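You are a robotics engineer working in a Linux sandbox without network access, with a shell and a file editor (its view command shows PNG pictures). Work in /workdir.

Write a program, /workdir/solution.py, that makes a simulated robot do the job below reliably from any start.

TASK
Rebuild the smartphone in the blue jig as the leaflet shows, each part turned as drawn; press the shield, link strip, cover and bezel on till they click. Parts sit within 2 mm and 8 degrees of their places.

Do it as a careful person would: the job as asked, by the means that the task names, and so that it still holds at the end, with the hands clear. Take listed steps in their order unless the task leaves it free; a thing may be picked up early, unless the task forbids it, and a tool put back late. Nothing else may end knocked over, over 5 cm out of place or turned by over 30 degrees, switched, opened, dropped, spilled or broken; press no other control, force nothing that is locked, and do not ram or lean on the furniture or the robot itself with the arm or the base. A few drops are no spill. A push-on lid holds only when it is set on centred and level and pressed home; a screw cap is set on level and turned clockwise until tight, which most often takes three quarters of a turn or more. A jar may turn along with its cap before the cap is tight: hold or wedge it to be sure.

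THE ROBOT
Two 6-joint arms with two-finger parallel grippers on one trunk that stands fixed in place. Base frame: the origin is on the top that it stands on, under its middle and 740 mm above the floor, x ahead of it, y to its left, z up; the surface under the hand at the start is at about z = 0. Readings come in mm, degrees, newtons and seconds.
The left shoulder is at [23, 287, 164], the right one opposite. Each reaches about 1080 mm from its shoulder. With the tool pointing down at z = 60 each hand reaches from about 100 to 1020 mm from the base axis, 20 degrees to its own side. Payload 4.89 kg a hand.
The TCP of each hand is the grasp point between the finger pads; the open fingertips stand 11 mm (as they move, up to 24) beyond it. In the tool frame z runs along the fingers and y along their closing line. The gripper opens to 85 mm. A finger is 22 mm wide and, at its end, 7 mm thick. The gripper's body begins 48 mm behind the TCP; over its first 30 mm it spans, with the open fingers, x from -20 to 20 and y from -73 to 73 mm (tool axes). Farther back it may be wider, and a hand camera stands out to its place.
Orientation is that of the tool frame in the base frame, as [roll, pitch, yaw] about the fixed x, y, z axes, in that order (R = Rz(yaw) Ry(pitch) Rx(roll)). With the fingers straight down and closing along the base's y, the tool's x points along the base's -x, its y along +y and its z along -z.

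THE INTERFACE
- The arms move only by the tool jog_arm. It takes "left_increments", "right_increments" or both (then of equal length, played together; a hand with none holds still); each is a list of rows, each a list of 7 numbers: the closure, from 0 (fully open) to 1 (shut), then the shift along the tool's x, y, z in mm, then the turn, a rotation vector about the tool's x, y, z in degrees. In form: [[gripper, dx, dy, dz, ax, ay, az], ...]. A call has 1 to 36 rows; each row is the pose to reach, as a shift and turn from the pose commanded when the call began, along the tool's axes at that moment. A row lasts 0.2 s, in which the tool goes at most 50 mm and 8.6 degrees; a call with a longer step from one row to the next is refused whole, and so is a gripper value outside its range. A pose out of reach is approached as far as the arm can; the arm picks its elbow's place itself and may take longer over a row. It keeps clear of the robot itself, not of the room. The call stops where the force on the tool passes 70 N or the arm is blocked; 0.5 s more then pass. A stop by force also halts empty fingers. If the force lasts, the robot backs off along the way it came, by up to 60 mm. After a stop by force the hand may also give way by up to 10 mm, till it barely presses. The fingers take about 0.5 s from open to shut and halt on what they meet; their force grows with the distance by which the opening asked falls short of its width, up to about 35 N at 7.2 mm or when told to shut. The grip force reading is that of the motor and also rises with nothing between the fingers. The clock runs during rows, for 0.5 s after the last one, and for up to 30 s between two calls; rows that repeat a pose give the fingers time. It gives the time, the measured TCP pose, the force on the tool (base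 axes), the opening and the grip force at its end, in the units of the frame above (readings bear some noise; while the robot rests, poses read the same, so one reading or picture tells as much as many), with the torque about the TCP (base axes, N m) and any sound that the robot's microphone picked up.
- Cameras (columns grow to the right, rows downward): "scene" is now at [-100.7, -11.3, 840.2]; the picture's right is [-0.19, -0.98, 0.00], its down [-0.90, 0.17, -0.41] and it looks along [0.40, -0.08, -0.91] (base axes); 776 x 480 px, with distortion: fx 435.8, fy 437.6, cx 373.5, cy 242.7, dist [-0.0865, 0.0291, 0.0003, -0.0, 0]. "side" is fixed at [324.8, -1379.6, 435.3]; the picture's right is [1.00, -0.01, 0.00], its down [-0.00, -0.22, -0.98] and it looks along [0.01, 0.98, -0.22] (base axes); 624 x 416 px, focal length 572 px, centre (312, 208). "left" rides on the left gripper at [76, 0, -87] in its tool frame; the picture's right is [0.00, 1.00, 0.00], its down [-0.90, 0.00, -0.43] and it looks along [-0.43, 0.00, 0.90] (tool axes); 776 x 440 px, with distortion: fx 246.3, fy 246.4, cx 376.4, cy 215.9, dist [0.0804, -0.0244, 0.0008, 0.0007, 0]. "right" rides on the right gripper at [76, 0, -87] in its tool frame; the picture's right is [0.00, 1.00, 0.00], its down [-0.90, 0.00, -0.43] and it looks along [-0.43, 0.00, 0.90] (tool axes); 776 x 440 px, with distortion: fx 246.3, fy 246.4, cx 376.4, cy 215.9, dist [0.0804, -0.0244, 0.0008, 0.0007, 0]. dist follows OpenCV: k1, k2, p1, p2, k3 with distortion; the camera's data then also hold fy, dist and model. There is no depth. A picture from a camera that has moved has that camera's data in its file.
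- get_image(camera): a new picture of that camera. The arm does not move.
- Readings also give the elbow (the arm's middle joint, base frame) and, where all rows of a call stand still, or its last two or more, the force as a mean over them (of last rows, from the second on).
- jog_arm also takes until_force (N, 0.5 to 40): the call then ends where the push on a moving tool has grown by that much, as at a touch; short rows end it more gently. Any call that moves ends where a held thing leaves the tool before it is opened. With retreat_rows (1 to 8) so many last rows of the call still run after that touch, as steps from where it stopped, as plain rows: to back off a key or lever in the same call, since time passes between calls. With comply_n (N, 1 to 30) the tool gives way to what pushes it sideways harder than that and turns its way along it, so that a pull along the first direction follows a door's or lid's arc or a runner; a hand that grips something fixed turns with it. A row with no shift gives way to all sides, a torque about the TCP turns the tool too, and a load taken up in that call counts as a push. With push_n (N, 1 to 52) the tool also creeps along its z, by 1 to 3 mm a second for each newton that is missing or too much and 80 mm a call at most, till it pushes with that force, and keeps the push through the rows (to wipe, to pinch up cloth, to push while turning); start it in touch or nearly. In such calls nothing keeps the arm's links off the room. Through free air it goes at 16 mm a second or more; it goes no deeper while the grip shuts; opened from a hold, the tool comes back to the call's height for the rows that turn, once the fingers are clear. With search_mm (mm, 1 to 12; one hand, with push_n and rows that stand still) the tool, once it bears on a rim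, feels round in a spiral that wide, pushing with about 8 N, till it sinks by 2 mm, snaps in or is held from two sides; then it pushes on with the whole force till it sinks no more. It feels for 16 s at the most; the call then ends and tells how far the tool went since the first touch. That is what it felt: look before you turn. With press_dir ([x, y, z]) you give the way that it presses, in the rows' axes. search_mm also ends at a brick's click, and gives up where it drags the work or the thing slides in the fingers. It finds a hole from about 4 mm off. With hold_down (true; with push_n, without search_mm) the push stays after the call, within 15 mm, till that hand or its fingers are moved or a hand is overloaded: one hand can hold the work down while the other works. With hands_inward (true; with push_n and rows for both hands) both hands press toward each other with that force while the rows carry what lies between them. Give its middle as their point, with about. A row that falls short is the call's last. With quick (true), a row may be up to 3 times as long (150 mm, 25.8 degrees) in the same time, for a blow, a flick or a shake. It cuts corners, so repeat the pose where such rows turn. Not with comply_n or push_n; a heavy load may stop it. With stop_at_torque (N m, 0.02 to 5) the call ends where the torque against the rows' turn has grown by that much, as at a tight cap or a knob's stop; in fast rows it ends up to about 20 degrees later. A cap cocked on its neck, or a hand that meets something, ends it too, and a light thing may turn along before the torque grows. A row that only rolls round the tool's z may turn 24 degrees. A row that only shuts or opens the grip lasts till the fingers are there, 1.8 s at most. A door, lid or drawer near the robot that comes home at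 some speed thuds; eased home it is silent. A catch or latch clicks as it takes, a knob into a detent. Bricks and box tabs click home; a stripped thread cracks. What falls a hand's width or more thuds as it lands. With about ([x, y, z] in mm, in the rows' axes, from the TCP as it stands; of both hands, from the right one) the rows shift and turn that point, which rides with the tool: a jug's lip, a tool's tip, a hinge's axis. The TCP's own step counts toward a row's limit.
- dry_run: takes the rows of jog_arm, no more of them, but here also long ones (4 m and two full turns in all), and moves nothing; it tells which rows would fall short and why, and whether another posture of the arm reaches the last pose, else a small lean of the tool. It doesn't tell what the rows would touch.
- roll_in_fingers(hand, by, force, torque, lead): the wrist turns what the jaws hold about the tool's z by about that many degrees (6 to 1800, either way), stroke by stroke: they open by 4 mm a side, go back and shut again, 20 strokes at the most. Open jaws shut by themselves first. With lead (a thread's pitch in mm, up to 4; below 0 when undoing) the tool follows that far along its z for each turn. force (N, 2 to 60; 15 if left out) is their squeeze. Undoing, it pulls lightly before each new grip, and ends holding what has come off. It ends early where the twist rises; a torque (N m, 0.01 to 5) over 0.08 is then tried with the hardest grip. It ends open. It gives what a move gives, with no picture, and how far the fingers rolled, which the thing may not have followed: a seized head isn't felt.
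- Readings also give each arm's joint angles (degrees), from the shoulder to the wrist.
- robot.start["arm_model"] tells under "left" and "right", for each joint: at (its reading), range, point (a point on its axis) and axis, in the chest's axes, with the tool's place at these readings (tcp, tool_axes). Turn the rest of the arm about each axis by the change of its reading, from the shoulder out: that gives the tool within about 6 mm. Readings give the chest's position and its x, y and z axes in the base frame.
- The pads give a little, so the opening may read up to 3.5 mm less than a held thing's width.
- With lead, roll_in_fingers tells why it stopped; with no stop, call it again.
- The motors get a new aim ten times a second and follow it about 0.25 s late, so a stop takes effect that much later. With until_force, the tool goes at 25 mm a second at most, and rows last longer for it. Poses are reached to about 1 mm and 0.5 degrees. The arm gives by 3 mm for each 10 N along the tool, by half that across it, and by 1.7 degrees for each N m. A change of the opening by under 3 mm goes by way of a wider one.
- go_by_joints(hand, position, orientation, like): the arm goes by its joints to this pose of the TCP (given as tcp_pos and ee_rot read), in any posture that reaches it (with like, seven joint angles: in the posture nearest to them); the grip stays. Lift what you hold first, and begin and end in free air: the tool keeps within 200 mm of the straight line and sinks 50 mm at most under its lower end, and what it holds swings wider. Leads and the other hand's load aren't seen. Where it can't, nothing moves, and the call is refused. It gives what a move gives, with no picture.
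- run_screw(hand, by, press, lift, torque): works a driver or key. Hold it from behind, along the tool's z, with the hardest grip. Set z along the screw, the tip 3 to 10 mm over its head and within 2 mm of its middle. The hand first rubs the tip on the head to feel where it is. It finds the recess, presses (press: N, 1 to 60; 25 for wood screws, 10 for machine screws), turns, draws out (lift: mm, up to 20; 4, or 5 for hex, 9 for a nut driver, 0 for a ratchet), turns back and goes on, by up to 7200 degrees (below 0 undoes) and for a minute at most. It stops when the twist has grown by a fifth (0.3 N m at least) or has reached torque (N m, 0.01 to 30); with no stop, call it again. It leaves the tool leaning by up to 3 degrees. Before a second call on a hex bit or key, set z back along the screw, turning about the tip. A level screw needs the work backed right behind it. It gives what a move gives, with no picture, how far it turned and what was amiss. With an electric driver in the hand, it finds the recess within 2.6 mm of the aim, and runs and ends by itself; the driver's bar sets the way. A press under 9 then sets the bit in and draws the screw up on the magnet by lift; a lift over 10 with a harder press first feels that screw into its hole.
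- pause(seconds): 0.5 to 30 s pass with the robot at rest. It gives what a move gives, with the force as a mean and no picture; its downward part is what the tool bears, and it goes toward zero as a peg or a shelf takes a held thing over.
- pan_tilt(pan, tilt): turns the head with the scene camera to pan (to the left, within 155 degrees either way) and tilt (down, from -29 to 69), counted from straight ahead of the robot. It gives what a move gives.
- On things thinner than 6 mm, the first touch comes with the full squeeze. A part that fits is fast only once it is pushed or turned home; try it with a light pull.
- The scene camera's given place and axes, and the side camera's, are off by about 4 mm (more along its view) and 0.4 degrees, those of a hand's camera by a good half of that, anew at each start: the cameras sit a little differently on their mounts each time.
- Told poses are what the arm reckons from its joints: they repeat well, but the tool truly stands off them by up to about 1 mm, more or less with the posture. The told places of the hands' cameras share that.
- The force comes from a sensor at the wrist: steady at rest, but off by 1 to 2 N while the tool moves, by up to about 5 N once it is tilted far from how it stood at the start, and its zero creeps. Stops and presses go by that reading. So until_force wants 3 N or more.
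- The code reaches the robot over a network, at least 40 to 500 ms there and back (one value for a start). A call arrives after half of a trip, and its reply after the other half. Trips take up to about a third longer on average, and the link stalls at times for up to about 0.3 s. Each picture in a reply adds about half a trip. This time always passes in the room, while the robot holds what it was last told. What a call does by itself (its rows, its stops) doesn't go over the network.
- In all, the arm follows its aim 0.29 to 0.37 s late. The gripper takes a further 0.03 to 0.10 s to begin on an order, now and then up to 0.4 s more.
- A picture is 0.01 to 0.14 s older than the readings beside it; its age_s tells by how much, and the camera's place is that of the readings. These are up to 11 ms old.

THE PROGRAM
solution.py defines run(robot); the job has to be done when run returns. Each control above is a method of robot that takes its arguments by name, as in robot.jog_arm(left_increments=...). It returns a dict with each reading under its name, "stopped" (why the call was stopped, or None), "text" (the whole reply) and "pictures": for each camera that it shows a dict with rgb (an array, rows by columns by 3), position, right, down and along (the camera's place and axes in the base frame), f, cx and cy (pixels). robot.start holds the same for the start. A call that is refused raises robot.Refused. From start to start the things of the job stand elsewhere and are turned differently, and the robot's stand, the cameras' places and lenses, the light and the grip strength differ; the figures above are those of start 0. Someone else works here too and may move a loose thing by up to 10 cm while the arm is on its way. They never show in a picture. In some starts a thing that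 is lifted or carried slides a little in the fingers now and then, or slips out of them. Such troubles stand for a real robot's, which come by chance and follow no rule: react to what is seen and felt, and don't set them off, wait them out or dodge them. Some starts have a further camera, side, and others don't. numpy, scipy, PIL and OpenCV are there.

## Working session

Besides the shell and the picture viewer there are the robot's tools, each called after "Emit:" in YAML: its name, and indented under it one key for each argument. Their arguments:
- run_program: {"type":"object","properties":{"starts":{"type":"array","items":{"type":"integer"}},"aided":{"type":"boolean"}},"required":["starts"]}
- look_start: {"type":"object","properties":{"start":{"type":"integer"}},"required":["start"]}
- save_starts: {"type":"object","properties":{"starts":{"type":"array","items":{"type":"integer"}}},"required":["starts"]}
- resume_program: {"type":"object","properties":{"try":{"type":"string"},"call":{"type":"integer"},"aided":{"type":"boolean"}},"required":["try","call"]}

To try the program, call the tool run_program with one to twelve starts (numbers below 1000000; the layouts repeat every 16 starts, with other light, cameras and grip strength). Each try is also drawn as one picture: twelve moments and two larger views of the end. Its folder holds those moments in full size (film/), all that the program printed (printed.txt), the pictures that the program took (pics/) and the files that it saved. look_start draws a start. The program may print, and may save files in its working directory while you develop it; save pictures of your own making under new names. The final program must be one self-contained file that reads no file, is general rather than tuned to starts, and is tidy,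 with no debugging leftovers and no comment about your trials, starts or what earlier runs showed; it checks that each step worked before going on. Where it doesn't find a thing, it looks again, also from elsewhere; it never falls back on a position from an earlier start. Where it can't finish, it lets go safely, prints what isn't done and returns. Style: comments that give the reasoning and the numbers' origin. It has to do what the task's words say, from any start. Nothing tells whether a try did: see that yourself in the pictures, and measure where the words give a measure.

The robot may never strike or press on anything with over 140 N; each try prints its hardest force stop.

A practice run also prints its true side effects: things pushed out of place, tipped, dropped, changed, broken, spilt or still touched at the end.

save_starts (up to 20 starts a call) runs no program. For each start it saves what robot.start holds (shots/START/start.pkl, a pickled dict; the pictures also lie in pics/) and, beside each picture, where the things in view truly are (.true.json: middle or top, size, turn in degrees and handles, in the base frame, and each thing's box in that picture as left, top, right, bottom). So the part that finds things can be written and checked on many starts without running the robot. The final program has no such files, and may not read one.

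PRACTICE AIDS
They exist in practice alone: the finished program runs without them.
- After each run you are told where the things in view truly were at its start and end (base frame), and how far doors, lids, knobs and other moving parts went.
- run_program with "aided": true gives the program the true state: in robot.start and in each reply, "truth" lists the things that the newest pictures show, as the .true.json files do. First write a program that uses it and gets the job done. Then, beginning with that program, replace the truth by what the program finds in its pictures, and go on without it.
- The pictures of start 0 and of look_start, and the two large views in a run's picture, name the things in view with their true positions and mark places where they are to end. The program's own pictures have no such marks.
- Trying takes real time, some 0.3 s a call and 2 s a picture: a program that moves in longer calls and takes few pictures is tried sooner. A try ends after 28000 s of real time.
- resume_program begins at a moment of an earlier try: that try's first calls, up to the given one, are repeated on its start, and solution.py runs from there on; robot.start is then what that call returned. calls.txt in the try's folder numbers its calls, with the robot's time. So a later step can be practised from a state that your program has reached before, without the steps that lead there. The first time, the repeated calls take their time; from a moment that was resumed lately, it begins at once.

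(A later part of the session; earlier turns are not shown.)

```bash
cd /workdir; cat src/f_find.py src/f_lying.py src/z_dev.py src/z_lib.py; cat t72.py
```

```text
# ---- Finding things on the table ----

TINTS = np.float32([[0.58, 1.41, 0.82], [0.58, 0, -1.63], [0.58, -1.41, 0.82]])  # grey, and the two hues doubled


class Plan:
    """The level z round the point `middle` as the views show it, at `step` mm a pixel (rows: base x)."""

    def __init__(self, views, middle, z, size, step):
        self.middle, self.z, self.step = middle, z, step
        self.corner = np.subtract(middle, np.divide(size, 2))
        xy = self.corner + step * np.mgrid[:round(size[0] / step), :round(size[1] / step)].transpose(1, 2, 0)
        points = np.dstack([xy, np.full(xy.shape[:2], z)])
        total, weights = np.zeros(points.shape), np.zeros(xy.shape[:2])
        for view in views:
            rgb, shown = view.colours(points)
            weight = shown * norm(points - view.T[:3, 3], axis=2) ** -3  # the nearest view counts most
            total, weights = total + rgb * weight[..., None], weights + weight
        self.known = weights > 0
        self.rgb = (total / np.where(self.known, weights, 1)[..., None]).astype(np.float32)
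        self.rgb[~self.known] = np.median(self.rgb[self.known], 0) if self.known.any() else 0

    def mats(self, limit):
        """The two biggest grey patches short of x = limit, each as its rectangle's pose, width and length.

        The wood, which is most of the plan, tells what colour the mats have in this light."""
        xy = self.corner + self.step * np.indices(self.known.shape).transpose(1, 2, 0)
        colour = np.median(self.rgb, (0, 1)) * MAT / WOOD
        for hue in (0.4, 0.17):  # roughly, then against the mats' own colour
            ratio = np.log((self.rgb + 1) / colour)
            grey = (xy[..., 0] < limit) & (np.ptp(ratio, axis=2) < hue) & (np.abs(ratio).max(2) < 0.5)
            grey = cv2.morphologyEx(grey.astype(np.uint8), cv2.MORPH_OPEN, np.ones((4, 4), np.uint8))
            if grey.any():
                colour = np.median(self.rgb[grey > 0], 0)
        _, labels, stats, _ = cv2.connectedComponentsWithStats(grey)
        for k in 1 + np.argsort(-stats[1:, 4])[:2]:
            middle, (w, h), yaw = cv2.minAreaRect(xy[labels == k].astype(np.float32))
            yield flat(*middle, self.z, yaw + 90 * (w > h)), min(w, h), max(w, h)

    def matches(self, looks, ground, period=360, count=1, detail=14, rim=5, start=0, within=np.inf, apart=1.0):
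        """The best places of a model, in any of its `looks`, that lies on the colour `ground`, as (likeness, pose).

        The likeness is a correlation, 1 at best, so brightness and colour cast matter little.
        The model is compared at about `detail` pixels a side, with `rim` pixels of ground round it, turned
        from `start` on through `period`. The places lie `within` of the plan's middle, `apart` radii apart."""
        corners = np.vstack([face[0][:, :2] for face in looks[0]])
        step = max(self.step, np.sqrt(np.ptp(corners, axis=0).prod()) / detail)
        reach = norm(corners, axis=1).max() / step
        image = cv2.resize(self.rgb, None, fx=self.step / step, fy=self.step / step, interpolation=cv2.INTER_AREA)
        image = cv2.GaussianBlur(image, (0, 0), 0.7) @ TINTS
        image = np.dstack([image, (image ** 2).sum(2)])
        best, turned = np.full(image.shape[:2], -1.0), np.zeros(image.shape[:2])
        # From one turn to the next, the model's far corner moves by 2.5 px.
        yaws = start + np.linspace(0, period, int(np.radians(period) * reach / 2.5) + 1, endpoint=False)
        for yaw, faces in product(yaws, looks):
            shape, mask = stencil(faces, ground, yaw, step, rim)
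            sums = cv2.filter2D(image, -1, mask)
            spread = sums[..., 3] - (sums[..., :3] ** 2).sum(2) / mask.sum() + mask.sum() * 15 ** 2  # 15: mere grain
            score = sum(cv2.filter2D(image[..., c], -1, shape[..., c]) for c in range(3)) / np.sqrt(spread)
            turned[score > best], best = yaw, np.maximum(score, best)
        xy = self.corner + step * np.indices(best.shape).transpose(1, 2, 0) + (step - self.step) / 2
        best[norm(xy - self.middle, axis=2) > within] = -1
        found = []
        for _ in range(count):
            i, j = np.unravel_index(np.argmax(best), best.shape)
            found.append((best[i, j], flat(*xy[i, j], self.z, turned[i, j])))
            cv2.circle(best, (j, i), int(apart * reach) + 2, -1, -1)
        return found


def stencil(faces, ground, yaw, step, rim):
    """A model drawn from above on its shadow, less its mean and of length 1; and its mask."""
    outlines = [apply(flat(yaw=yaw), face[0])[:, 1::-1] / step for face in faces]
    half = np.ceil(np.abs(np.vstack(outlines)).max(0)).astype(int) + rim
    hulls = [cv2.convexHull(np.round(4 * (outline + half) + 1.5).astype(np.int32)) for outline in outlines]
    body = np.zeros(4 * (2 * half[::-1] + 1), np.float32)
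    for hull in hulls:
        cv2.fillConvexPoly(body, hull, 1)
    rgb = np.float32(ground) * (1 - 0.6 * cv2.GaussianBlur(body, (0, 0), 12 / step))[..., None]
    for hull, face in zip(hulls, faces):
        cv2.fillConvexPoly(rgb, hull, face[1].tolist())
    mask = cv2.dilate(body, cv2.getStructuringElement(cv2.MORPH_ELLIPSE, (8 * rim + 1, 8 * rim + 1)))
    rgb, mask = (cv2.resize(a, None, fx=0.25, fy=0.25, interpolation=cv2.INTER_AREA) for a in (rgb, mask))
    shape = cv2.GaussianBlur(rgb, (0, 0), 0.9) @ TINTS
    shape -= (shape * mask[..., None]).sum((0, 1)) / mask.sum()
    return shape * mask[..., None] / np.sqrt((shape ** 2 * mask[..., None]).sum()), mask


class Change:
    """How two views from one place differ on the level z, but for where the body `gone` stood.
    Grain and blur make differences of up to 30 grey levels, a part that has come or gone over 40."""

    def __init__(self, before, after, middle, z, size, gone):
        a, b = (Plan([view], middle, z, size, 1) for view in (before, after))
        self.eye, self.corner, self.z, both = before.T[:3, 3], a.corner, z, a.known & b.known
        gain = a.rgb[both].mean(0) / b.rgb[both].mean(0)
        self.amount = norm(cv2.GaussianBlur((a.rgb - gain * b.rgb) * both[..., None], (0, 0), 1.5), axis=2)
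        there = self.outline(gone)
        self.unmoved = self.amount[there].max(initial=0) < 30 and both[there].sum() > 0.5 * there.sum()
        self.open = both & ~there
        note(" gone", self.amount[there].max(initial=0))

    def outline(self, corners):
        """The pixels that a convex body covers."""
        seen = self.eye + (corners - self.eye) * (self.z - self.eye[2]) / (corners[:, 2:] - self.eye[2])
        hull = cv2.convexHull(np.round(8 * (seen[:, :2] - self.corner)[:, ::-1]).astype(np.int32))
        return cv2.fillConvexPoly(np.zeros(self.amount.shape, np.uint8), hull, 1, shift=3) > 0

    def places(self, bodies):
        """The middles of the three biggest changes, each where the line of sight comes down on the bodies."""
        amount = self.amount * self.open
        level = max(4 * np.median(amount[self.open]), 0.25 * amount.max())
        mask = cv2.morphologyEx((amount > level).astype(np.uint8), cv2.MORPH_CLOSE, np.ones((9, 9), np.uint8))
        _, labels, _, middles = cv2.connectedComponentsWithStats(mask)
        sums = np.bincount(labels.ravel(), amount.ravel() ** 2)
        order = [k for k in np.argsort(-sums) if k > 0][:3]
        note(" changes", amount.max(), [((self.corner + middles[k][::-1]).round().tolist(), round(sums[k])) for k in order])
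        for k in order:
            if sums[k] > 0.1 * sums[order[0]] and amount[labels == k].max() > 40:
                point = np.append(self.corner + middles[k][::-1], self.z)
                sight = point + np.outer(np.arange(20, -20, -1), (self.eye - point) / (self.eye - point)[2])
                yield flat(*sight[np.argmax(headroom(bodies, sight, 0) < 3)])

    def unexplained(self, part, G):
        """By how much the part at G accounts less for the change round G than a true pose does, which
        correlates with it by 0.8. Where the two views tell nothing, that is 0."""
        body, around = (self.outline(apply(G, part.box(margin))) for margin in (0, 6 + part.radius / 2))
        told, amount = body & self.open, np.minimum(self.amount, 50)
        correlation = amount[told].sum() / np.sqrt((told.sum() + 10) * ((amount[around & self.open] ** 2).sum() + 1))
        return (0.8 - correlation) * told.sum() / (body.sum() + 1)


def likeness(view, faces, G):
    """How like the view the model is at G, in its own colours: a correlation, 1 at best.
    Sheen and shadows change slowly across a picture, so most of what is slow is taken out first."""
    def detail(rgb):
        rgb = rgb.reshape(*patch.shape, 3)
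        rgb = (rgb - 0.85 * cv2.GaussianBlur(rgb, (0, 0), 3)).reshape(-1, 3)[near] @ TINTS
        return rgb - rgb.mean(0)
    patch = Patch(view, faces, inv(view.T) @ G, LENS_BLUR)
    if not patch.seen:
        return 0
    body = (patch.shares[0] < 0.7).reshape(patch.shape).astype(np.uint8)
    near = (cv2.dilate(body, cv2.getStructuringElement(cv2.MORPH_ELLIPSE, (7, 7))).ravel() > 0) & patch.free
    rim = near & (patch.shares[0] > 0.9)
    if not rim.any():
        return 0
    seen, ground = detail(patch.rgb), np.median(patch.rgb[rim], 0)
    drawn = [detail(patch.shares.T @ [ground, *(colour for _, colour in lit(f, G))]) for f in finishes(patch.faces)]
    spread = np.sqrt((seen ** 2).sum() + len(seen) * 8 ** 2)  # 8: mere grain
    return max((d * seen).sum() / (norm(d) + 1) for d in drawn) / spread


def shows_vents(views, G):
    """Whether the shield at G shows its vents, which are all that tells its top from its underside.
    Glare may drown half of them; the others are a third darker than the steel 2 away all round."""
    around = np.array(list(product(np.linspace(-2, 2, 9), repeat=2)))
    points = apply(G, np.dstack([np.array(VENTS)[:, None] + around, np.full((len(VENTS), len(around)), SHIELD.hi[2])]))
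    greys = np.vstack([view.colours(points)[0].mean(2) for view in views]) + 1
    depths = 1 - greys.min(1) / greys[:, np.abs(around).max(1) == 2].min(1)
    note(" vents", np.quantile(depths, 0.75))
    return np.quantile(depths, 0.75) > 0.1


class Search:
    """The search for a part that lies anyhow within so far of G, in views of which the last is from
    straight above. `bodies` is what it may lie on or under; `change` tells where it has come, if known."""

    def __init__(self, part, G, within, views, bodies, change):
        self.part, self.middle, self.within, self.views, self.change = part, G[:2, 3], within, views, change
        self.bodies = [body for body in bodies if inside(body[:, :2], G[None, :2, 3]) > -within - part.radius - 15]
        self.heights = np.array([(body[:, 2].min(), body[:, 2].max()) for body in self.bodies])
        self.grid = np.stack(np.meshgrid(*np.linspace(part.lo, part.hi, 7).T), -1).reshape(-1, 3)

    def setting(self, G):
        """The views and the bodies that count for a part at G: the phone, or a part on its post, may hang over it."""
        top = apply(G, self.part.box())[:, 2].max()
        over = [body for body, high in zip(self.bodies, self.heights[:, 1] > top + 3) if high]
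        under = [body for body, low in zip(self.bodies, self.heights[:, 0] < top - 0.5) if low]
        return [view.without(over) for view in self.views], under

    def gap(self, G):
        """How high the part at G would float over what is under it."""
        return headroom(self.setting(G)[1], apply(G, self.grid), -1).min()

    def score(self, G):
        """The likeness at G: more where the part would be in balance, and less where it would float or be
        sunk, or would not account for the change."""
        (views, bodies), points, gap = self.setting(G), apply(G, self.grid), self.gap(G)
        contacts = points[headroom(bodies, points, 1) < max(gap, 0) + 1.2, :2]
        middle = apply(G, [self.part.middle])[:, :2]
        balanced = np.ptp(contacts, axis=0).max() > 1 and inside(contacts, middle)[0] > -0.5
        alike = np.mean([likeness(view, self.part.faces, G) for view in views])
        unexplained = self.change.unexplained(self.part, G) if self.change else 0
        return alike - 0.03 * max(0, abs(gap + 1) - 2.5) + 0.06 * balanced - 0.7 * unexplained

    def attitudes(self):
        """The ways in which the part may lie, 45 degrees apart, each as its pose round its own middle."""
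        turns = [(0, 0), (180, 0)] + [(tilt, side) for tilt in (45, 90, 135) for side in range(0, self.part.period, 90)]
        poses = [pose(turn=(tilt, 0, 0)) @ flat(yaw=side) @ pose(-self.part.middle) for tilt, side in turns]
        return [A for A in poses if np.ptp(apply(A, self.part.box())[:, 2]) < 30]  # a long part doesn't stay on end

    def sightings(self, A, plans):
        """Where the view from above shows the part in the attitude A, and at which level the other views agree."""
        eye = self.views[-1].T[:3, 3]
        faces = self.part.faces if A[2, 2] > -0.1 else from_below(self.part.faces)
        faces = [(apply(A, corners), colour) for corners, colour in lit(faces, A)]
        period = self.part.period if abs(A[2, 2]) > 0.9 else 360
        found = []
        for plan in plans:
            ground = np.median(plan.rgb, (0, 1))
            for alike, H in plan.matches(finishes(faces), ground, period, 3, 20, 3, within=self.within, apart=0.4):
                levels = [shifted(H, (H[:3, 3] - eye) * dz / (H[2, 3] - eye[2])) for dz in np.linspace(-9, 9, 9)]
                found += [(self.score(S @ A), S, A) for S in levels if alike > 0.15 and abs(self.gap(S @ A)) < 6]
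        found = best_first(found)
        return found[:1] + [other for other in found if norm((other[1] - found[0][1])[:2, 3]) > 4][:1]

    def fitted(self, H, A):
        """The poses that a fit reaches from H @ A, with their scores: in that very attitude, and freely tilted."""
        for tilt in (0, 20):
            views = self.setting(H @ A)[0]
            x = fit(views, self.part.faces, lambda x: [inv(view.T) @ H @ pose(x[:3], x[3:]) @ A for view in views],
                    [3, 3, 3, tilt, tilt, 10], **from_afar(self.part))
            H = H @ pose(x[:3], x[3:])
            yield self.score(H @ A), H @ A

    def best(self, floor):
        """The likeliest pose and its score; `floor` is the height of the frame's floor."""
        size = [2 * (self.part.radius + self.within) + 12] * 2
        plans = [Plan(self.views[-1:], self.middle, floor + z, size, 0.7) for z in (-16, 2)]  # on a mat, on the phone
        sightings = [self.sightings(A, plans) for A in self.attitudes()]
        starts = best_first(sum(sightings, []))[:4]
        starts += [flat_ones[0] for flat_ones in sightings[:2] if flat_ones and flat_ones[0][0] < starts[-1][0]]
        found = best_first(match for _, H, A in starts for match in self.fitted(H, A))
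        if not found:
            raise NotThere("it is not to be seen there")
        score, H = found[0]
        gap = self.gap(H)
        return score, raised(H, -gap * (abs(gap) < 2))  # the heights of the bodies are better known than the fit's


real_run = run
def run(robot):
    global RNG, ATTEMPTS
    if "truth" not in robot.start: return real_run(robot)
    ATTEMPTS = 8
    RNG = np.random.default_rng(int(abs(robot.start["left_tcp_pos"][0] * 10 + robot.start["pictures"]["left"]["rgb"].sum())))
    for p in PARTS:
        if RNG.random() < 0.3:
            DROP[p.name] = 0 if RNG.random() < 0.8 else RNG.choice([-30, 40])
    note("drops", dict(DROP))
    drags = [n for n in DROP if RNG.random() < 0.25]
    @patch(Hand)
    def choose_grip(old, hand, part, G):
        if part.name in drags and part.name not in DROP:
            drags.remove(part.name); hand.drag(part, G); raise Trouble("forced drag")
        return old(hand, part, G)
    job = Job(robot)
    job.prepare()
    for part in PARTS:
        try:
            job.install(part)
        except GivingUp as t:
            note("FAILED", part.name, t); print("FAILED", part.name)
        except Exception:
            import traceback; note("CRASH", traceback.format_exc()); print("CRASH", part.name); job.hand.aim = job.hand.T.copy(); job.hand.let_go()
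    job.hand.let_go(); job.hand.withdraw()


import pickle, sys, time
np.set_printoptions(suppress=True, linewidth=200, precision=2)
VIEWS, NOW, LAST, DROP, RNG = [], {"t": 0, "part": "start", "n": 0}, {}, {}, np.random.default_rng(0)
TRUE = {"flash": "flash module", "battery": "flat battery", "SIM tray": "sim tray"}
def six(T): return np.r_[T[:3, 3], turn_of(T)]
def note(*a):
    if isinstance(a[0], str) and not a[0]: return
    with open("log.txt", "a") as f: print(f"{NOW['t']:.0f}", *[round(float(x), 2) if isinstance(x, float) else x for x in a], file=f)
def things(reply):
    tr = reply.get("truth", [])
    return {t["name"]: t for t in (tr.get("things", []) if isinstance(tr, dict) else tr)}
def true(v, part):
    t = v.truth.get(TRUE.get(part.name, part.name))
    return t and (t["centre"], t["yaw"], "tilt", t["tilt"])
def true_any(part):
    t = LAST.get(TRUE.get(part.name, part.name))
    return t and (t["centre"], t["yaw"])
def patch(cls):
    def deco(f):
        old = getattr(cls, f.__name__); setattr(cls, f.__name__, lambda *a, **k: f(old, *a, **k))
    return deco
def callers():
    f, out = sys._getframe(), []
    while f: out.append(f); f = f.f_back
    return out
@patch(Arm)
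def read(old, arm, reply):
    old(arm, reply); NOW["t"] = reply.get("t", 0); s = reply.get("stopped")
    if s and "as much as was asked" not in s: note("   STOPPED", s[:70], arm.T[:3, 3], arm.width)
@patch(Arm)
def look(old, arm):
    real = arm.robot
    class Spy:
        def get_image(s, **k): s.reply = real.get_image(**k); return s.reply
    arm.robot = spy = Spy(); view = old(arm); arm.robot = real
    view.truth = things(spy.reply); NOW["n"] += 1; VIEWS[:] = [view]
    for k, t in view.truth.items():
        o = LAST.get(k)
        if o and k != TRUE.get(NOW["part"], NOW["part"]) and (norm(np.subtract(o["centre"], t["centre"])) > 2.5 or abs(o.get("tilt", 0) - t.get("tilt", 0)) > 3) and "rest" not in k: note("   MOVED", k, o["centre"], o["yaw"], "->", t["centre"], t["yaw"], t.get("tilt"))
        LAST[k] = t
    LAST.pop(TRUE.get(NOW["part"], NOW["part"]), None)
    d = dict(view.__dict__); d["rgb"] = cv2.imencode(".png", view.rgb)[1]
    who = [f.f_code.co_name for f in callers() if f.f_code.co_name not in ("callers", "look", "<lambda>", "view_from_above")][0]
    pickle.dump(d, open(f"{NOW['n']:03d}_{NOW['part'].replace(' ', '_')}_{who}.pkl", "wb"))
    return view
@patch(Job)
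def install(old, job, part):
    NOW["part"] = part.name; note("=====", part.name, "cpu", time.process_time()); return old(job, part)
@patch(Arm)
def follow(old, hand, poses):
    f = [f for f in callers() if f.f_code.co_name not in ("callers", "follow", "<lambda>")][0]
    if f.f_code.co_name != "carry" or f.f_locals["grip"].part.name not in DROP: return old(hand, poses)
    grip = f.f_locals["grip"]; lean = DROP.pop(grip.part.name)
    k = int(RNG.integers(3, len(poses) - 2))
    if lean:
        hand.play(poses[:k]); hand.go(raised(hand.aim, 14) @ pose((0, 0, 24)) @ pose(turn=(0, lean, 0)) @ pose((0, 0, -24))); hand.open_to(grip.width + 8)
    else:
        rows = hand.rows(poses[:min(k + 2, 36)])
        for r in rows[hand.side + "_increments"][k:]: r[0] = max(0., 1 - (grip.width + 5) / 85)
        hand.read(hand.robot.jog_arm(**rows)); hand.aim = hand.T.copy(); hand.set_opening(grip.width + 5)
    hand.source = None
    note("   DROPPED row", k, "of", len(poses), "frame", apply(inv(hand.frame), poses[k][:3, 3]))
    raise Trouble("dropped")
def lean_of(T): return np.degrees(np.arctan2(T[2, 0], -T[2, 2]))
from t63 import *
from t70 import pic
dev.note=lambda *a:print(*a,end=' ')
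C=pickle.load(open('tmp/cases.pkl','rb'))
L=[([lv(f) for f in g],flat(*t['centre'][:2],t['foot_top_z'][0],t['yaw']),t['tilt']) for r,name,g,t in C if name=='steel shield' and (t['tilt']<30 or t['tilt']>150)]
r='039_start411'
L+=[([pic(r,n) for n in (435,437,439)],flat(212,129,13,-97),'glare up')]
for ns,xy in (((465,467,469),(157,-25)),((503,505,507),(138,-38)),((594,596,598),(138,-38))):
    V=[pic(r,n) for n in ns]; s,H=Plan(V[-1:],xy,2.3,(70,70),0.7).matches(finishes(SHIELD.faces),WOOD,180,detail=20,rim=3)[0]; L.append((V,at_height(H,0),f'down {s:.2f}'))
for V,G,k in L:
    G=refine(V,SHIELD.faces,G,[3,3,1,0,0,10],**from_afar(SHIELD)); print(k,end=''); shows_vents(V,G); shows_vents(V,G@flat(0.7,0.7,1)); shows_vents(V,G@flat(2,-1,0)); print()
# spot scores with both grounds, on all logged measure views
S={}
for d in sorted(glob.glob('runs/036*'))+sorted(glob.glob('runs/038*')):
    seen=set()
    for f in sorted(glob.glob(d+'/*_measure.pkl')):
        name=f.split('/')[-1][4:-12].replace('_',' ')
        if name in seen: continue
        seen.add(name); v=lv(f); p=BY[name]; t=v.truth.get(TRUE.get(name,name))
        if not t: continue
        plan=Plan([v],t['centre'][:2],13.3+p.hi[2],[2*p.radius+40]*2,0.7)
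        S.setdefault(name,[]).append([plan.matches(l,g,p.period,detail=20,rim=3)[0][0] for l,g in (([p.faces],np.median(plan.rgb,(0,1))),([p.faces],MAT),(finishes(p.faces),MAT))])
for k,s in S.items(): print(k,np.min(s,0),np.mean(s,0))
v=pic(r,430); plan=Plan([v],(212,129),15.6,[68]*2,0.7); print([(p.name,round(float(plan.matches(finishes(p.faces),MAT,p.period,detail=20,rim=3,within=20)[0][0]),2)) for p in PARTS if 0.5<p.radius/SHIELD.radius<2])
```

```bash
cd /workdir; cat src/a_geom.py src/b_view.py src/e_parts.py; cat mk.sh fin.sh
```

```text
"""Rebuild the smartphone in the blue jig.

The head camera finds the jig. Each arm then feels and photographs the phone's frame, which ties its camera
and its own reckoning to the frame, and a survey of the two mats tells which part lies where. In the
leaflet's order, each part is measured from close by, gripped, set into its place, looked at, and nudged or
pressed till it is home. A part that has been dropped or moved is searched for and, if need be, turned over.

Units are mm, degrees and newtons. Poses are 4x4 matrices, in the base frame unless said otherwise. The phone
has its own axes: u to its right and v to its top as the leaflet draws it, and z up from the frame's floor.
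"""
import re
from contextlib import contextmanager, suppress
from copy import copy
from itertools import product

import cv2
import numpy as np
from scipy.spatial.transform import Rotation
from scipy.special import ndtr

inv = np.linalg.inv
norm = np.linalg.norm


# ---- Poses ----

def pose(p=(0, 0, 0), turn=(0, 0, 0)):
    """A 4x4 pose from a place and a rotation vector in degrees."""
    T = np.eye(4)
    T[:3, :3] = Rotation.from_rotvec(turn, degrees=True).as_matrix()
    T[:3, 3] = p
    return T


def flat(x=0, y=0, z=0, yaw=0):
    return pose((x, y, z), (0, 0, yaw))


def turn_of(T):
    return Rotation.from_matrix(T[:3, :3]).as_rotvec(degrees=True)


def yaw_of(T):
    return np.degrees(np.arctan2(T[1, 0], T[0, 0]))


def wrap(angle, period=360):
    return (angle + period / 2) % period - period / 2


def apply(T, points):
    return np.asarray(points, float) @ T[:3, :3].T + T[:3, 3]


def shifted(T, d):
    """T moved by d along the base axes."""
    return pose(d) @ T


def raised(T, dz):
    return shifted(T, (0, 0, dz))


def at_height(T, z):
    return raised(T, z - T[2, 3])


def best_first(found):
    """Tuples that begin with a score, sorted by it."""
    return sorted(found, key=lambda match: -match[0])


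def down(x, y, z, heading):
    """The tool pointing down, its camera looking along `heading` (degrees from base x)."""
    return flat(x, y, z, heading) @ pose(turn=(0, 180, 0))


def heading_of(T):
    return wrap(yaw_of(T) + 180)


# ---- Pictures, and models fitted to them ----

def told_pose(picture):
    """The camera's pose as the picture gives it."""
    T = pose(picture["position"])
    T[:3, :3] = Rotation.from_matrix(np.column_stack([picture[k] for k in ("right", "down", "along")])).as_matrix()
    return T


class View:
    """One picture, with the poses of its camera (T) and of the tool that carries the camera on `mount`."""
    _ideal = {}

    def __init__(self, picture, tool, mount):
        self.rgb, self.f = picture["rgb"], picture["f"]
        self.K = np.array([[self.f, 0, picture["cx"]], [0, picture.get("fy", self.f), picture["cy"]], [0, 0, 1]])
        self.dist = np.array(picture.get("dist", np.zeros(5)), float)
        self.tool, self.T = tool, tool @ mount
        self.hidden = []

    @property
    def ideal(self):
        """For each pixel, where a lens without distortion would show it (px from the axis)."""
        key = self.K.tobytes() + self.dist.tobytes()
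        if key not in View._ideal:
            h, w = self.rgb.shape[:2]
            uv = np.stack(np.meshgrid(np.arange(w), np.arange(h)), -1).reshape(-1, 1, 2).astype(float)
            rays = cv2.undistortPointsIter(uv, self.K, self.dist, None, None, (cv2.TERM_CRITERIA_COUNT, 20, 0))
            View._ideal[key] = (self.f * rays.reshape(h, w, 2)).astype(np.float32)
        return View._ideal[key]

    def without(self, bodies):
        """The view less the pixels that these bodies cover."""
        view = copy(self)
        view.hidden = self.hidden + bodies
        return view

    def unhidden(self, xy):
        """Which of the ideal pixels xy are clear of the convex bodies in `hidden` and of their blur."""
        free = np.ones(len(xy), bool)
        for body in self.hidden:
            c = apply(inv(self.T), body)
            free &= inside(self.f * c[:, :2] / c[:, 2:], xy) < -1.5
        return free

    def pixel(self, points):
        """Where the points are in the picture, by OpenCV's lens formula."""
        c = apply(inv(self.T), points)
        x, y = (c[..., i] / np.maximum(c[..., 2], 1e-3) for i in (0, 1))
        k1, k2, p1, p2, k3 = self.dist
        r2 = x * x + y * y
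        gain = 1 + r2 * (k1 + r2 * (k2 + r2 * k3))
        u = x * gain + 2 * p1 * x * y + p2 * (r2 + 2 * x * x)
        v = y * gain + p1 * (r2 + 2 * y * y) + 2 * p2 * x * y
        uv = np.stack([self.K[0, 0] * u + self.K[0, 2], self.K[1, 1] * v + self.K[1, 2]], -1)
        uv[r2 > 3.2] = -1e4  # beyond the picture's corners the lens formula folds back
        return uv

    def colours(self, points):
        """The picture's colours at a grid of points, and which of these it shows."""
        uv, c = self.pixel(points).astype(np.float32), apply(inv(self.T), points).reshape(-1, 3)
        shown = ((uv >= 0) & (uv <= np.subtract(self.rgb.shape[1::-1], 1))).all(2)
        shown &= self.unhidden(self.f * c[:, :2] / np.maximum(c[:, 2:], 1e-3)).reshape(shown.shape)
        return cv2.remap(self.rgb, uv[..., 0], uv[..., 1], cv2.INTER_LINEAR), shown


# ---- The phone ----
# Colours and sizes are as close pictures of the parts and of the frame show them. The seats are the middles
# of the frame's pockets and of the catches on the parts below; which part goes where is from the leaflet.

BLACK, STEEL, GOLD, GREEN = (58, 60, 60), (190, 195, 192), (198, 172, 95), (62, 104, 75)
BLUE, LENS, ORANGE, RED = (55, 90, 147), (35, 57, 89), (185, 118, 58), (160, 62, 62)
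YELLOW, WHITE, GREY, TEAL = (203, 180, 65), (204, 204, 193), (80, 84, 84), (40, 108, 102)
WOOD, MAT, JIG_BLUE = (145, 118, 82), (125, 134, 135), (35, 65, 115)
DULL = np.array((0.62, 0.6, 0.46))  # what is left of a metal's colour where it mirrors the room rather than a lamp


def finishes(faces):
    """The model as it is, and with its metal dull if it has any."""
    metal = [norm(np.cross(colour, (STEEL, GOLD)), axis=1).min() < 1 for _, colour in faces]
    dull = [(corners, colour * DULL ** shiny) for (corners, colour), shiny in zip(faces, metal)]
    return [faces, dull] if any(metal) else [faces]


def prints(z, colour, w, h, *places):
    return [face for u, v in places or [(0, 0)] for face in block(u, v, w, h, z, z, colour)]


def dots(z, colour, d, *places):
    return [face for u, v in places or [(0, 0)] for face in disc(u, v, d, z, z, colour)]


class Part:
    """A part, modelled round the middle of its foot and turned as it sits in the phone.

    seat: where that point belongs (u, v, z). The fingers close along the axis `across` on `width`, over the
    point `at`, with their tips at the height `tips`: as high as gives a firm hold, for they have to stay
    above the pocket's walls. period: the least turn after which the part looks the same."""

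    def __init__(self, name, faces, seat, across, width, tips, at=(0, 0), period=360):
        self.name, self.faces, self.seat, self.period = name, faces, flat(*seat), period
        corners = np.vstack([face[0] for face in faces])
        self.lo, self.hi = corners.min(0), corners.max(0)
        self.middle, self.radius = (self.lo + self.hi) / 2, norm(self.hi[:2])
        self.across, self.width, self.tips, self.at = across, width, tips, at
        self.shoulder = max(corners[:, 2].max() for corners, _ in faces[:2])

    def box(self, margin=0):
        """The corners of the box round the part, the upper four first."""
        lo, hi = self.lo - margin, self.hi + margin
        return np.array([(u, v, z) for z in (hi[2], -margin) for u in (lo[0], hi[0]) for v in (lo[1], hi[1])])

    def turned_near(self, G, yaw):
        """Of the poses in which the part looks as it does at G, the one turned nearest to `yaw`."""
        return G @ flat(yaw=self.period * round(wrap(yaw - yaw_of(G)) / self.period))

    def turned_over(self):
        """Half a turn about the part's own v axis."""
        return pose(self.middle, (0, 180, 0)) @ pose(-self.middle)

    def bodies(self, G):
        return [apply(G, corners) for corners, _ in self.faces]

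    def covers(self, G, H):
        """Whether the part at G lies over or right beside the place H."""
        return inside(apply(G, self.box(5))[:, :2], H[None, :2, 3])[0] > 0

    def errors(self, off):
        """How far each corner of the box is moved by `off`."""
        return apply(off, self.box()) - self.box()

    def grasp(self):
        """The tool's pose in the part's frame when it grips."""
        return down(*self.at, self.tips + tip(self.width), 90 if self.across == "u" else 0)


# The empty frame: two dark pads on its floor, thin ribs round the pockets (place, from, to), the SIM cage, walls.
PADS = prints(0.1, BLACK, 33, 37, (-5.55, -11.5)) + prints(0.3, ORANGE, 18, 28, (15, 32.1))
JIG = prints(0, JIG_BLUE, 96, 160) + prints(0, (130, 130, 125), 60, 132) + PADS
RIBS_ALONG = ((-26.9, 32, 46), (-14.9, -63, -50), (-14.9, -48.6, -37), (-11.75, 32, 46), (-10.8, 38.5, 63.3),
              (-8.45, 13.5, 37), (2.2, 38.5, 63.3), (4, 52, 63.3), (16.9, -48.8, 12), (26.1, 52, 63.3))
RIBS_ACROSS = ((-49.55, -14.3, 27), (-48.95, -27, -15.6), (-35.9, -27, 16.3), (12.8, -27, 27), (31.6, -26.5, -12),
               (37.85, -10, 1.5), (46.8, -26.5, -12), (50.85, -10, 27), (51.75, 4.5, 25.5))
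FRAME = (block(0, 0, 60, 132, 0, 0, STEEL, 3) + PADS
         + [block(u, (a + b) / 2, 0.7, b - a, 0, 1.8, GREY)[0] for u, a, b in RIBS_ALONG]
         + [block((a + b) / 2, v, b - a, 0.7, 0, 1.8, GREY)[0] for v, a, b in RIBS_ACROSS]
         + prints(3.5, STEEL, 18.4, 17.1, (-18.2, 22.3))
         + block(-28.8, 0, 2.4, 129, 0, 3, STEEL) + block(28.8, 0, 2.4, 129, 0, 3, STEEL)
         + block(0, -64.8, 57, 2.4, 0, 3, STEEL) + block(0, 64.8, 57, 2.4, 0, 3, STEEL))

CHARGING = Part("charging board",
                block(0, 0, 40.5, 12, 0, 2, GREEN) + block(-6.7, -2, 8.1, 7.4, 2, 3.8, STEEL)
                + prints(2.6, GOLD, 6.3, 3.3, (15.05, 0.1)),
                (6.55, -56.7, 0.45), "v", 12.4, -1.0)
LOGIC = Part("logic board",
             block(5.4, 0, 23.5, 36, 0, 1.9, GREEN)[:1] + block(0, -6.55, 34.3, 22.9, 0, 1.9, GREEN)
             + prints(1.9, GREEN, 23.5, 36, (5.4, 0)) + block(5.1, 11.2, 10.9, 10, 1.9, 3.2, BLACK)
             + prints(2.5, GOLD, 6.4, 3.35, (11.8, -13.15)) + block(-5.2, -7.1, 18.3, 14.3, 1.9, 3.75, GOLD)
             + prints(3.8, BLACK, 10.9, 10.9, (-5.2, -7.1)),
             (9.75, 31.85, 0.6), "v", 35.8, -1.0, (4, 0))
LARGE = Part("large camera",
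             block(0, 0, 14.8, 14.8, 0, 3.9, STEEL) + disc(0, 0, 11.1, 3.9, 5.2, BLACK) + dots(5.4, LENS, 7.2)
             + dots(5.7, BLACK, 2.7),
             (-19.35, 55.35, 0.7), "u", 15, 0.3, period=90)
SMALL = Part("small camera",
             block(0, 0, 13, 13, 0, 3.9, BLACK) + disc(0, 0, 9.5, 3.9, 5.2, BLACK) + dots(5.4, LENS, 5.9)
             + dots(5.7, BLACK, 2.4),
             (-19.35, 39.2, 0.95), "u", 13, 0.3, period=90)
EARPIECE = Part("earpiece",
                block(0, 0, 19.8, 9.7, 0, 4.2, BLACK) + prints(4.4, STEEL, 13.35, 7.3)
                + prints(4.4, GOLD, 1.9, 6.3, (-8.2, 0), (8.2, 0)),
                (15.05, 57.8, 0.55), "v", 10, 0.6, period=180)
SELFIE = Part("selfie camera", block(0, 0, 11, 11, 0, 3.8, ORANGE) + prints(4.1, STEEL, 7, 7),
              (-4.3, 57.35, 0.9), "v", 11, 0.3, (3, 0), 90)
FLASH = Part("flash", block(0, 0, 11, 11, 0, 3.85, WHITE) + dots(4.25, YELLOW, 6.4),
             (-4.3, 44.35, 0.8), "v", 11, 0.3, (3, 0), 90)
MOTOR = Part("vibration motor", disc(0, 0, 10.8, 0, 3.6, STEEL) + dots(4.15, BLUE, 8.55),
             (-21.4, -42.4, 0.75), "u", 11, 0.3, period=1)
SOCKET = Part("headphone socket", block(0, 0, 11, 12.4, 0, 4.1, BLUE) + prints(4.5, GOLD, 9, 3, (0, 4.2)),
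              (-21.4, -56.45, 0.65), "u", 11, 0.5)
SPEAKER = Part("loudspeaker",
               block(0, 0, 29.7, 11.6, 0, 4.3, BLACK) + prints(4.6, STEEL, 16, 8.7)
               + dots(4.6, RED, 4.1, (-11.35, 0), (11.35, 0)),
               (1, -42.4, 0.55), "v", 11.7, 0.6, period=180)
BATTERY = Part("battery",
               block(0, 0, 42.7, 46.4, 0, 4.2, BLACK) + prints(4.5, YELLOW, 40.6, 5.85, (0, 19.35))
               + prints(4.5, ORANGE, 10.6, 8.85, (10.95, 17.85)),
               (-5.55, -11.55, 0.7), "u", 43, 0.6)
STRIP = Part("link strip",
             block(0, 0, 8.1, 76, 1.4, 2, ORANGE) + block(0, 37.75, 7.9, 5.9, 0, 2.1, STEEL)
             + block(0, -37.75, 7.9, 5.9, 0, 2.1, STEEL),
             (21.55, -18.95, 2.8), "u", 8, -2.5, period=180)
VENTS = list(product((-7, 0, 7), (-4.95, 4.95)))
SHIELD = Part("steel shield",
              block(0, 0, 20, 16, 0.95, 1, 0.65 * np.array(STEEL))[:1]  # its hollow, seen from below only
              + block(0, 0, 22, 18, 1, 2.3, STEEL) + dots(2.35, BLACK, 0.8, *VENTS),
              (4.55, 24.75, 3), "u", 22, -0.7, period=180)
COVER = Part("back cover", block(0, 0, 59.7, 131.8, 0, 3.6, TEAL, 3) + prints(3.8, GREY, 25.2, 27.7, (-12.8, 47.3)),
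             (0, 0, 3.45), "u", 60, 0.2)
BEZEL = Part("camera bezel",
             block(0, 0, 29.8, 32.4, 2, 3.4, BLACK, 2) + dots(4.05, STEEL, 11.85, (-6.55, 7.7))
             + dots(4.05, LENS, 10.1, (-6.55, 7.7)) + dots(4.05, STEEL, 10.2, (-6.55, -8.25))
             + dots(4.05, LENS, 8.5, (-6.55, -8.25)) + prints(4.05, YELLOW, 4.2, 13.1, (8.35, -3.3)),
             (-12.8, 47.3, 6.6), "u", 30, 0.5)
TRAY = Part("SIM tray",
            block(0.4, 0, 21, 14.4, 0, 1.4, GREY) + prints(1.7, GOLD, 12.4, 8.85, (1.85, 0))
            + block(-9.9, 0, 1.7, 16.1, -0.5, 2.3, RED),
            (-21, 22.1, 0.2), "v", 16.4, -1.0, (-13, 0))

# The leaflet's order.
PARTS = [CHARGING, LOGIC, SMALL, LARGE, EARPIECE, SELFIE, FLASH, SOCKET, MOTOR, SPEAKER, BATTERY, SHIELD, STRIP,
         COVER, BEZEL, TRAY]
# Where to press (u, v), the height of the part's top when home, and the hand's heading. The strip is pressed
# beside its middle, so that the 14 wide fingertips miss the battery.
CLICKS = {SHIELD: (4.55, 24.75, 5.4, 0), STRIP: (23.3, -19, 5.2, 90), COVER: (0, 0, 7.1, 0),
          BEZEL: (-12.8, 47.3, 10.1, 0)}
#!/bin/bash
cd /workdir; cat src/[a-y]_*.py src/z_lib.py ${1:-src/z_dev.py} > solution.py; python3 -c "import ast;ast.parse(open('solution.py').read())"; wc -l solution.py; date
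#!/bin/bash
cd /workdir; cat ${@:-src/[a-y]_*.py} | grep -v -E '^\s*note\(' > solution.py; python3 - <<'P'
import ast,builtins
s=open('solution.py').read(); t=ast.parse(s)
used={n.id for n in ast.walk(t) if isinstance(n,ast.Name) and isinstance(n.ctx,ast.Load)}
made={n.id for n in ast.walk(t) if isinstance(n,ast.Name) and not isinstance(n.ctx,ast.Load)}|{n.name for n in ast.walk(t) if isinstance(n,(ast.FunctionDef,ast.ClassDef,ast.ExceptHandler))}|{n.arg for n in ast.walk(t) if isinstance(n,ast.arg)}|{(n.asname or n.name) for n in ast.walk(t) if isinstance(n,ast.alias)}
attr={n.attr for n in ast.walk(t) if isinstance(n,ast.Attribute)}
print('undefined',used-made-set(dir(builtins)),'unused',{m for m in made-used-attr if m and not m.startswith('_')},'longest',max(map(len,s.splitlines())))
P
wc -l solution.py; date
```

```bash
cd /workdir; cat t62.py t63.py t70.py; cat src/c_fit.py; nproc
```

```text
from t60 import *
TRUE = {"flash": "flash module", "battery": "flat battery", "SIM tray": "sim tray"}
def cases(pat):
    """distinct (run, part, files, truth) of examine triples that show the part"""
    out=[]
    for r in sorted(glob.glob('runs/'+pat)):
        fs=sorted(glob.glob(r+'/*_examine.pkl')); seen=set(); i=0
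        while i<len(fs):
            j=i+1
            while j<len(fs) and j-i<3 and int(fs[j].split('/')[-1][:3])==int(fs[j-1].split('/')[-1][:3])+1: j+=1
            g=fs[i:j]; i=j
            name=g[0].split('/')[-1][4:-12].replace('_',' '); v=lv(g[-1]); t=v.truth.get(TRUE.get(name,name))
            if not t or len(g)<2: continue
            key=(name,tuple(np.round(np.array(t['centre'])/4)),t['tilt']//10)
            if norm(v.T[:2,3]-t['centre'][:2])<40 and key not in seen: seen.add(key); out.append((r,name,g,t))
    return out
if __name__=='__main__':
    C=cases('028*')+cases('030*')+cases('036*')+cases('038*'); pickle.dump(C,open('tmp/cases.pkl','wb')); print(len(C)); ims=[]
    for r,name,g,t in C:
        if t['tilt']>30:
            ims.append(label(np.hstack([crop(lv(f),t['centre'],64,64,2) for f in g]),f"{name} {t['tilt']} z{t['centre'][2]}"))
    print(t); save('/tmp/a.png',gam(tile(ims,3),0.7))
from t62 import *
import sys, dev, os
for kv in os.environ.get('P','').split(): k,v=kv.split('='); setattr(dev,k,eval(v))
from multiprocessing import Pool
dev.note=lambda *a:None
BY={p.name:p for p in PARTS}
def world(r,name,v):
    log=open(r+'/log.txt').read(); F=frame_of(r,v); num=lambda s:[float(x) for x in s.split()]
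    B=jig_bodies(F)
    for a,w,h in re.findall(r' mat \[(.*?)\] (\S+) (\S+)',log):
        a=num(a); B.append(slab(flat(a[0],a[1],F[2,3]+MAT_TOP,a[2]),float(w),float(h),-5,0))
    for n,a in re.findall(r' stock (.*?) \[(.*?)\]',log):
        a=num(a); p=BY[n]; B.append(slab(flat(a[0],a[1],F[2,3]+POST,a[2]),*(p.hi-p.lo)[:2]/2+1,-8.5,0))
    for p in PARTS:
        t=v.truth.get(TRUE.get(p.name,p.name))
        if t and p.name!=name: B+=p.bodies(flat(*t['centre'][:2],t['foot_top_z'][0],t['yaw']))
    return F,B
def change_of(r,name,g,p,F):
    n=name.replace(' ','_'); a=[f for f in sorted(glob.glob(f'{r}/*_{n}*_guesses.pkl')) if f<g[0]]
    if not a: return None
    A=lv(a[-1]); b=[lv(f) for f in sorted(glob.glob(f'{r}/*_{n}_overlook.pkl')) if f<a[-1]]; b=[v for v in b if norm((v.tool-A.tool)[:3,3])<3]
    t=b and b[-1].truth.get(TRUE.get(name,name))
    if not t: return None
    last=flat(*t['centre'][:2],t['foot_top_z'][0],t['yaw'])
    return Change(b[-1],A,(last[:2,3]+F[:2,3])/2,F[2,3]+POST,np.abs(last[:2,3]-F[:2,3])+260,apply(last,p.box(3)))
def job(c):
    r,name,g,t=c; V=[lv(f) for f in g]; p=BY[name]; F,B=world(r,name,V[-1]); t0=time.process_time()
    rng=np.random.default_rng(int(t['centre'][0])); G=flat(*(t['centre'][:2]+rng.uniform(-6,6,2)),13)
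    ch=change_of(r,name,g,p,F)
    if ch:
        P=[q for q in ch.places(B) if norm(q[:2,3]-t['centre'][:2])<20+p.radius/3]
        if P: G=P[0]
        else: ch=None
    try: R=[(*Search(p,G,p.radius/3+(15 if ch else 24),V,B,ch).best(F[2,3]),0)]
    except NotThere: R=[(0,np.eye(4),0)]
    def desc(H):
        b=apply(H,p.box()); return np.r_[apply(H,p.middle)[:2]-t['centre'][:2],b[:,2].max()-t['foot_top_z'][1],np.degrees(np.arccos(np.clip(H[2,2],-1,1)))]
    t1=time.process_time(); W=ways_to_grip(p,R[0][1],B); g=W and W[0]; T=g and R[0][1]@inv(g.held)
    way=g and f"{time.process_time()-t1:.1f}s n{len(W)} tips {apply(inv(g.held),(0,0,tip(g.width))).round(1)} w{g.width:.0f} lean {np.degrees(np.arctan2(T[2,0],-T[2,2])):.0f}->{g.lean():.0f} y.y {abs(g.held[1,:2]).max():.2f} {g.ready}"
    good=lambda d:norm(d[:2])<2.2 and abs(d[2])<3.5 and abs(d[3]-t['tilt'])<14
    d=desc(R[0][1]); ok=good(d)
    return ok,f"{r[-3:]} {name[:9]:9s} {'ch' if ch else '--'} tilt {t['tilt']:3d} z{t['centre'][2]:.0f} {time.process_time()-t0:.0f}s "+f'{R[0][0]:.2f} {d.round(0) if not ok else ""} {way}'.replace('  ',' ').replace('  ',' '),R,d
if __name__=='__main__':
    C=pickle.load(open('tmp/cases.pkl','rb')); idx=[int(a) for a in sys.argv[1:]] or range(len(C))
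    R=Pool(2).map(job,[C[i] for i in idx],1); pickle.dump(R,open('tmp/res.pkl','wb'))
    for i,(ok,s,_,d) in zip(idx,R):
        if not ok or C[i][3]['tilt']>5 or 'True' not in s: print(i,'ok ' if ok else 'BAD',s)
    print(sum(r[0] for r in R),'of',len(R),'scores',np.sort([r[2][0][0] for r in R if r[0]]).round(2))
from dev import *
import json
def pic(r,n):
    f=glob.glob(f'runs/{r}/pics/{n:03d}_*.json')[0]; d=json.load(open(f)); d['rgb']=np.ascontiguousarray(cv2.imread(f[:-5]+'.png')[...,::-1])
    T=told_pose(d); return View(d,T@inv(NOM),NOM)
if __name__=='__main__':
    r='039_start411'
    ims=[crop(pic(r,n),(212,129,15),70,70,3) for n in (430,435,437,439)]
    ims+=[crop(pic(r,n),(150,-25,2),140,140,1.5) for n in (465,467,469)]+[crop(pic(r,n),(140,-35,2),140,140,1.5) for n in (507,528,558,598,631)]
    a=tile(ims,6); b=tile([cv2.resize(pic(r,n).rgb[::-1,::-1],None,fx=0.55,fy=0.55,interpolation=cv2.INTER_AREA) for n in (445,451,485,488,536,643)],3)
    save('/tmp/a.png',tile([a,b],1))


# A model is a list of convex faces (corners, colour), each painted over the ones before it.

SHADE = 0.6  # how bright an upright face is against a level one
LENS_BLUR = 0.8  # px, the width of a sharp edge in the hands' pictures


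def block(u, v, w, h, z0, z1, colour, r=0.0):
    """A w x h block round (u, v) from height z0 to z1 with corner radius r; z0 = z1 is a print."""
    t = np.radians(np.arange(0, 91, 15 if 2 * r >= min(w, h) else 30) if r else [0])
    q = np.column_stack([w / 2 - r + r * np.cos(t), h / 2 - r + r * np.sin(t)])
    ring = np.vstack([q, (q * [-1, 1])[::-1], -q, (q * [1, -1])[::-1]]) + [u, v]
    top, foot = (np.column_stack([ring, np.full(len(ring), z)]) for z in (z1, z0))
    flanks = [(np.vstack([top, foot]), SHADE * np.array(colour))] if z1 != z0 else []
    return flanks + [(top, np.array(colour, float))]


def disc(u, v, d, z0, z1, colour):
    return block(u, v, d, d, z0, z1, colour, d / 2)


def from_below(faces):
    """The model as seen from under it: the flanks and the plain foot of each block, the lowest last."""
    flanks = sorted((face for face in faces if np.ptp(face[0][:, 2])), key=lambda face: -face[0][:, 2].min())
    return [face for corners, colour in flanks
            for face in ((corners, colour), (np.split(corners, 2)[1], colour / SHADE))]


def lit(faces, G):
    """The faces in the colours that they have at the pose G: the more one faces up, the brighter."""
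    level, steep = (SHADE + (1 - SHADE) * up for up in (abs(G[2, 2]), norm(G[:2, 2])))
    return [(corners, colour * (steep / SHADE if np.ptp(corners[:, 2]) else level)) for corners, colour in faces]


def inside(corners, xy):
    """How far each of the points xy lies inside the corners' hull."""
    hull = cv2.convexHull(corners.astype(np.float32))[:, 0]
    edge = np.roll(hull, -1, 0) - hull
    length = norm(edge, axis=1)
    real = length > 1e-2
    normal = edge[real, ::-1] * np.float32([-1, 1]) / length[real, None]
    return (normal @ xy.T - (normal * hull[real]).sum(1)[:, None]).min(0)


def shares(faces, T, f, xy, blur):
    """Each face's share of each pixel (row 0: the background); T is the model's pose in the camera."""
    W = np.zeros((len(faces) + 1, len(xy)), np.float32)
    W[0] = 1
    x, y = np.ascontiguousarray(xy.T)
    for k in range(len(faces), 0, -1):
        c = apply(T, faces[k - 1][0])
        c = (f * c[:, :2] / c[:, 2:]).astype(np.float32)
        lo, hi = c.min(0) - 4 * blur, c.max(0) + 4 * blur
        near = np.flatnonzero((x > lo[0]) & (x < hi[0]) & (y > lo[1]) & (y < hi[1]))
        W[k, near] = np.maximum(W[0, near] - ndtr(inside(c, xy[near]) / -blur), 0)
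        W[0, near] -= W[k, near]
    return W


class Patch:
    """The piece of a picture round a model that stands at T in the camera's frame."""

    def __init__(self, view, faces, T, blur):
        self.view, self.blur = view, blur
        self.faces = faces if inv(T)[2, 3] > 0 else from_below(faces)
        uv = view.pixel(apply(view.T @ T, np.vstack([face[0] for face in faces])))
        uv = uv[uv[:, 0] > -1e3]
        size = view.rgb.shape[1::-1]
        lo = np.clip(uv.min(0, initial=1e4) - 6 - 3 * blur, 0, size).astype(int)
        hi = np.clip(uv.max(0, initial=0) + 7 + 3 * blur, 0, size).astype(int)
        self.seen = (hi - lo >= 12).all()
        if self.seen:
            window = np.s_[lo[1]:hi[1], lo[0]:hi[0]]
            rgb = view.rgb[window].astype(np.float32)
            if blur > LENS_BLUR:
                rgb = cv2.GaussianBlur(rgb, (0, 0), np.sqrt(blur ** 2 - LENS_BLUR ** 2))
            self.shape, self.rgb, self.xy = rgb.shape[:2], rgb.reshape(-1, 3), view.ideal[window].reshape(-1, 2)
            self.shares, self.free = shares(self.faces, T, view.f, self.xy, blur), view.unhidden(self.xy)


class Edges(Patch):
    """The pixels of a patch along the model's edges, and the colours on both sides of them.

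    Metal changes its colour with the angle and the light differs from day to day, so the colours
    are taken from the picture, and only the edges between them decide the pose."""

    def __init__(self, view, faces, T, blur, inner):
        super().__init__(view, faces, T, blur)
        if not self.seen:
            return
        W, A = self.shares, (self.shares * self.free).astype(float)
        # Least squares; a face that hardly shows keeps the mean colour.
        colours = np.linalg.solve(A @ A.T + 0.3 * np.eye(len(A)), A @ self.rgb + 0.3 * self.rgb.mean(0))
        rest = self.rgb - W.T @ colours
        edge = (W.max(0) < 0.995) & self.free & (W[0] < (0.05 if inner else 2))
        self.seen = edge.sum() > 30
        # Shadows and sheen: each face's colour follows its own plain pixels nearby.
        self.colours = np.repeat(colours[:, None].astype(np.float32), edge.sum(), 1)
        for k, plain in enumerate(A > 0.98):
            if plain.sum() > 20:
                sums = np.column_stack([rest * plain[:, None], plain]).astype(np.float32)
                sums = cv2.GaussianBlur(sums.reshape(*self.shape, 4), (0, 0), 2.0).reshape(-1, 4)[edge]
                self.colours[k] += sums[:, :3] / (sums[:, 3:] + 0.003)
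        self.xy, self.rgb = self.xy[edge], self.rgb[edge]
        self.drawn = np.einsum("kn,knc->nc", W[:, edge], self.colours)

    def draw(self, T):
        return np.einsum("kn,knc->nc", shares(self.faces, T, self.view.f, self.xy, self.blur), self.colours)


def fit(views, faces, poses, spread, blurs=(2.0, 1.6, 1.2, 1.0, 0.8, 0.8, 0.8), inner=False, haste=1.0):
    """Gauss-Newton fit of a drawn model to pictures, from blurred to sharp; returns x.

    poses(x) gives the model's pose in each view's camera; x starts at zero and is expected within
    `spread` of it (0 holds it). With `inner`, the sharp rounds leave out the model's outline, which
    ribs and neighbours disturb. The colours adapt to a wrong pose and so shorten each step, which
    `haste` makes up for from a rough start."""
    x, step, free = np.zeros(len(spread)), 0.05, np.flatnonzero(spread)
    for blur in blurs:
        H = np.diag((20 / np.array(spread, float)[free]) ** 2)  # 20: a pixel's scatter in grey levels
        g = -H @ x[free]
        for view, T, *moved in zip(views, poses(x), *[poses(x + step * e) for e in np.eye(len(x))[free]]):
            edges = Edges(view, faces, T, blur, inner and blur < 1.3)
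            if edges.seen:
                rest = edges.rgb - edges.drawn
                J = np.array([edges.draw(M) - edges.drawn for M in moved], float) / step
                miss = norm(rest, axis=1)
                weight = 1 / (1 + (miss / max(2.5 * np.median(miss), 8)) ** 2)  # glints and clutter count little
                H += np.einsum("inc,jnc,n->ij", J, J, weight)
                g += np.einsum("inc,nc,n->i", J, rest, weight)
        x[free] += haste * np.linalg.solve(H, g)
    return x


def refine(views, faces, G, spread, **options):
    """The pose near G at which the faces best match the views; spread: 3 shifts, 3 turns."""
    x = fit(views, faces, lambda x: [inv(view.T) @ G @ pose(x[:3], x[3:]) for view in views], spread, **options)
    return G @ pose(x[:3], x[3:])


def from_afar(part):
    """Options for a fit that starts some millimetres off: the bigger the part, the wider the first blur."""
    return {"blurs": np.geomspace(max(3, part.radius / 9), LENS_BLUR, 14), "haste": 1.6}
2
```

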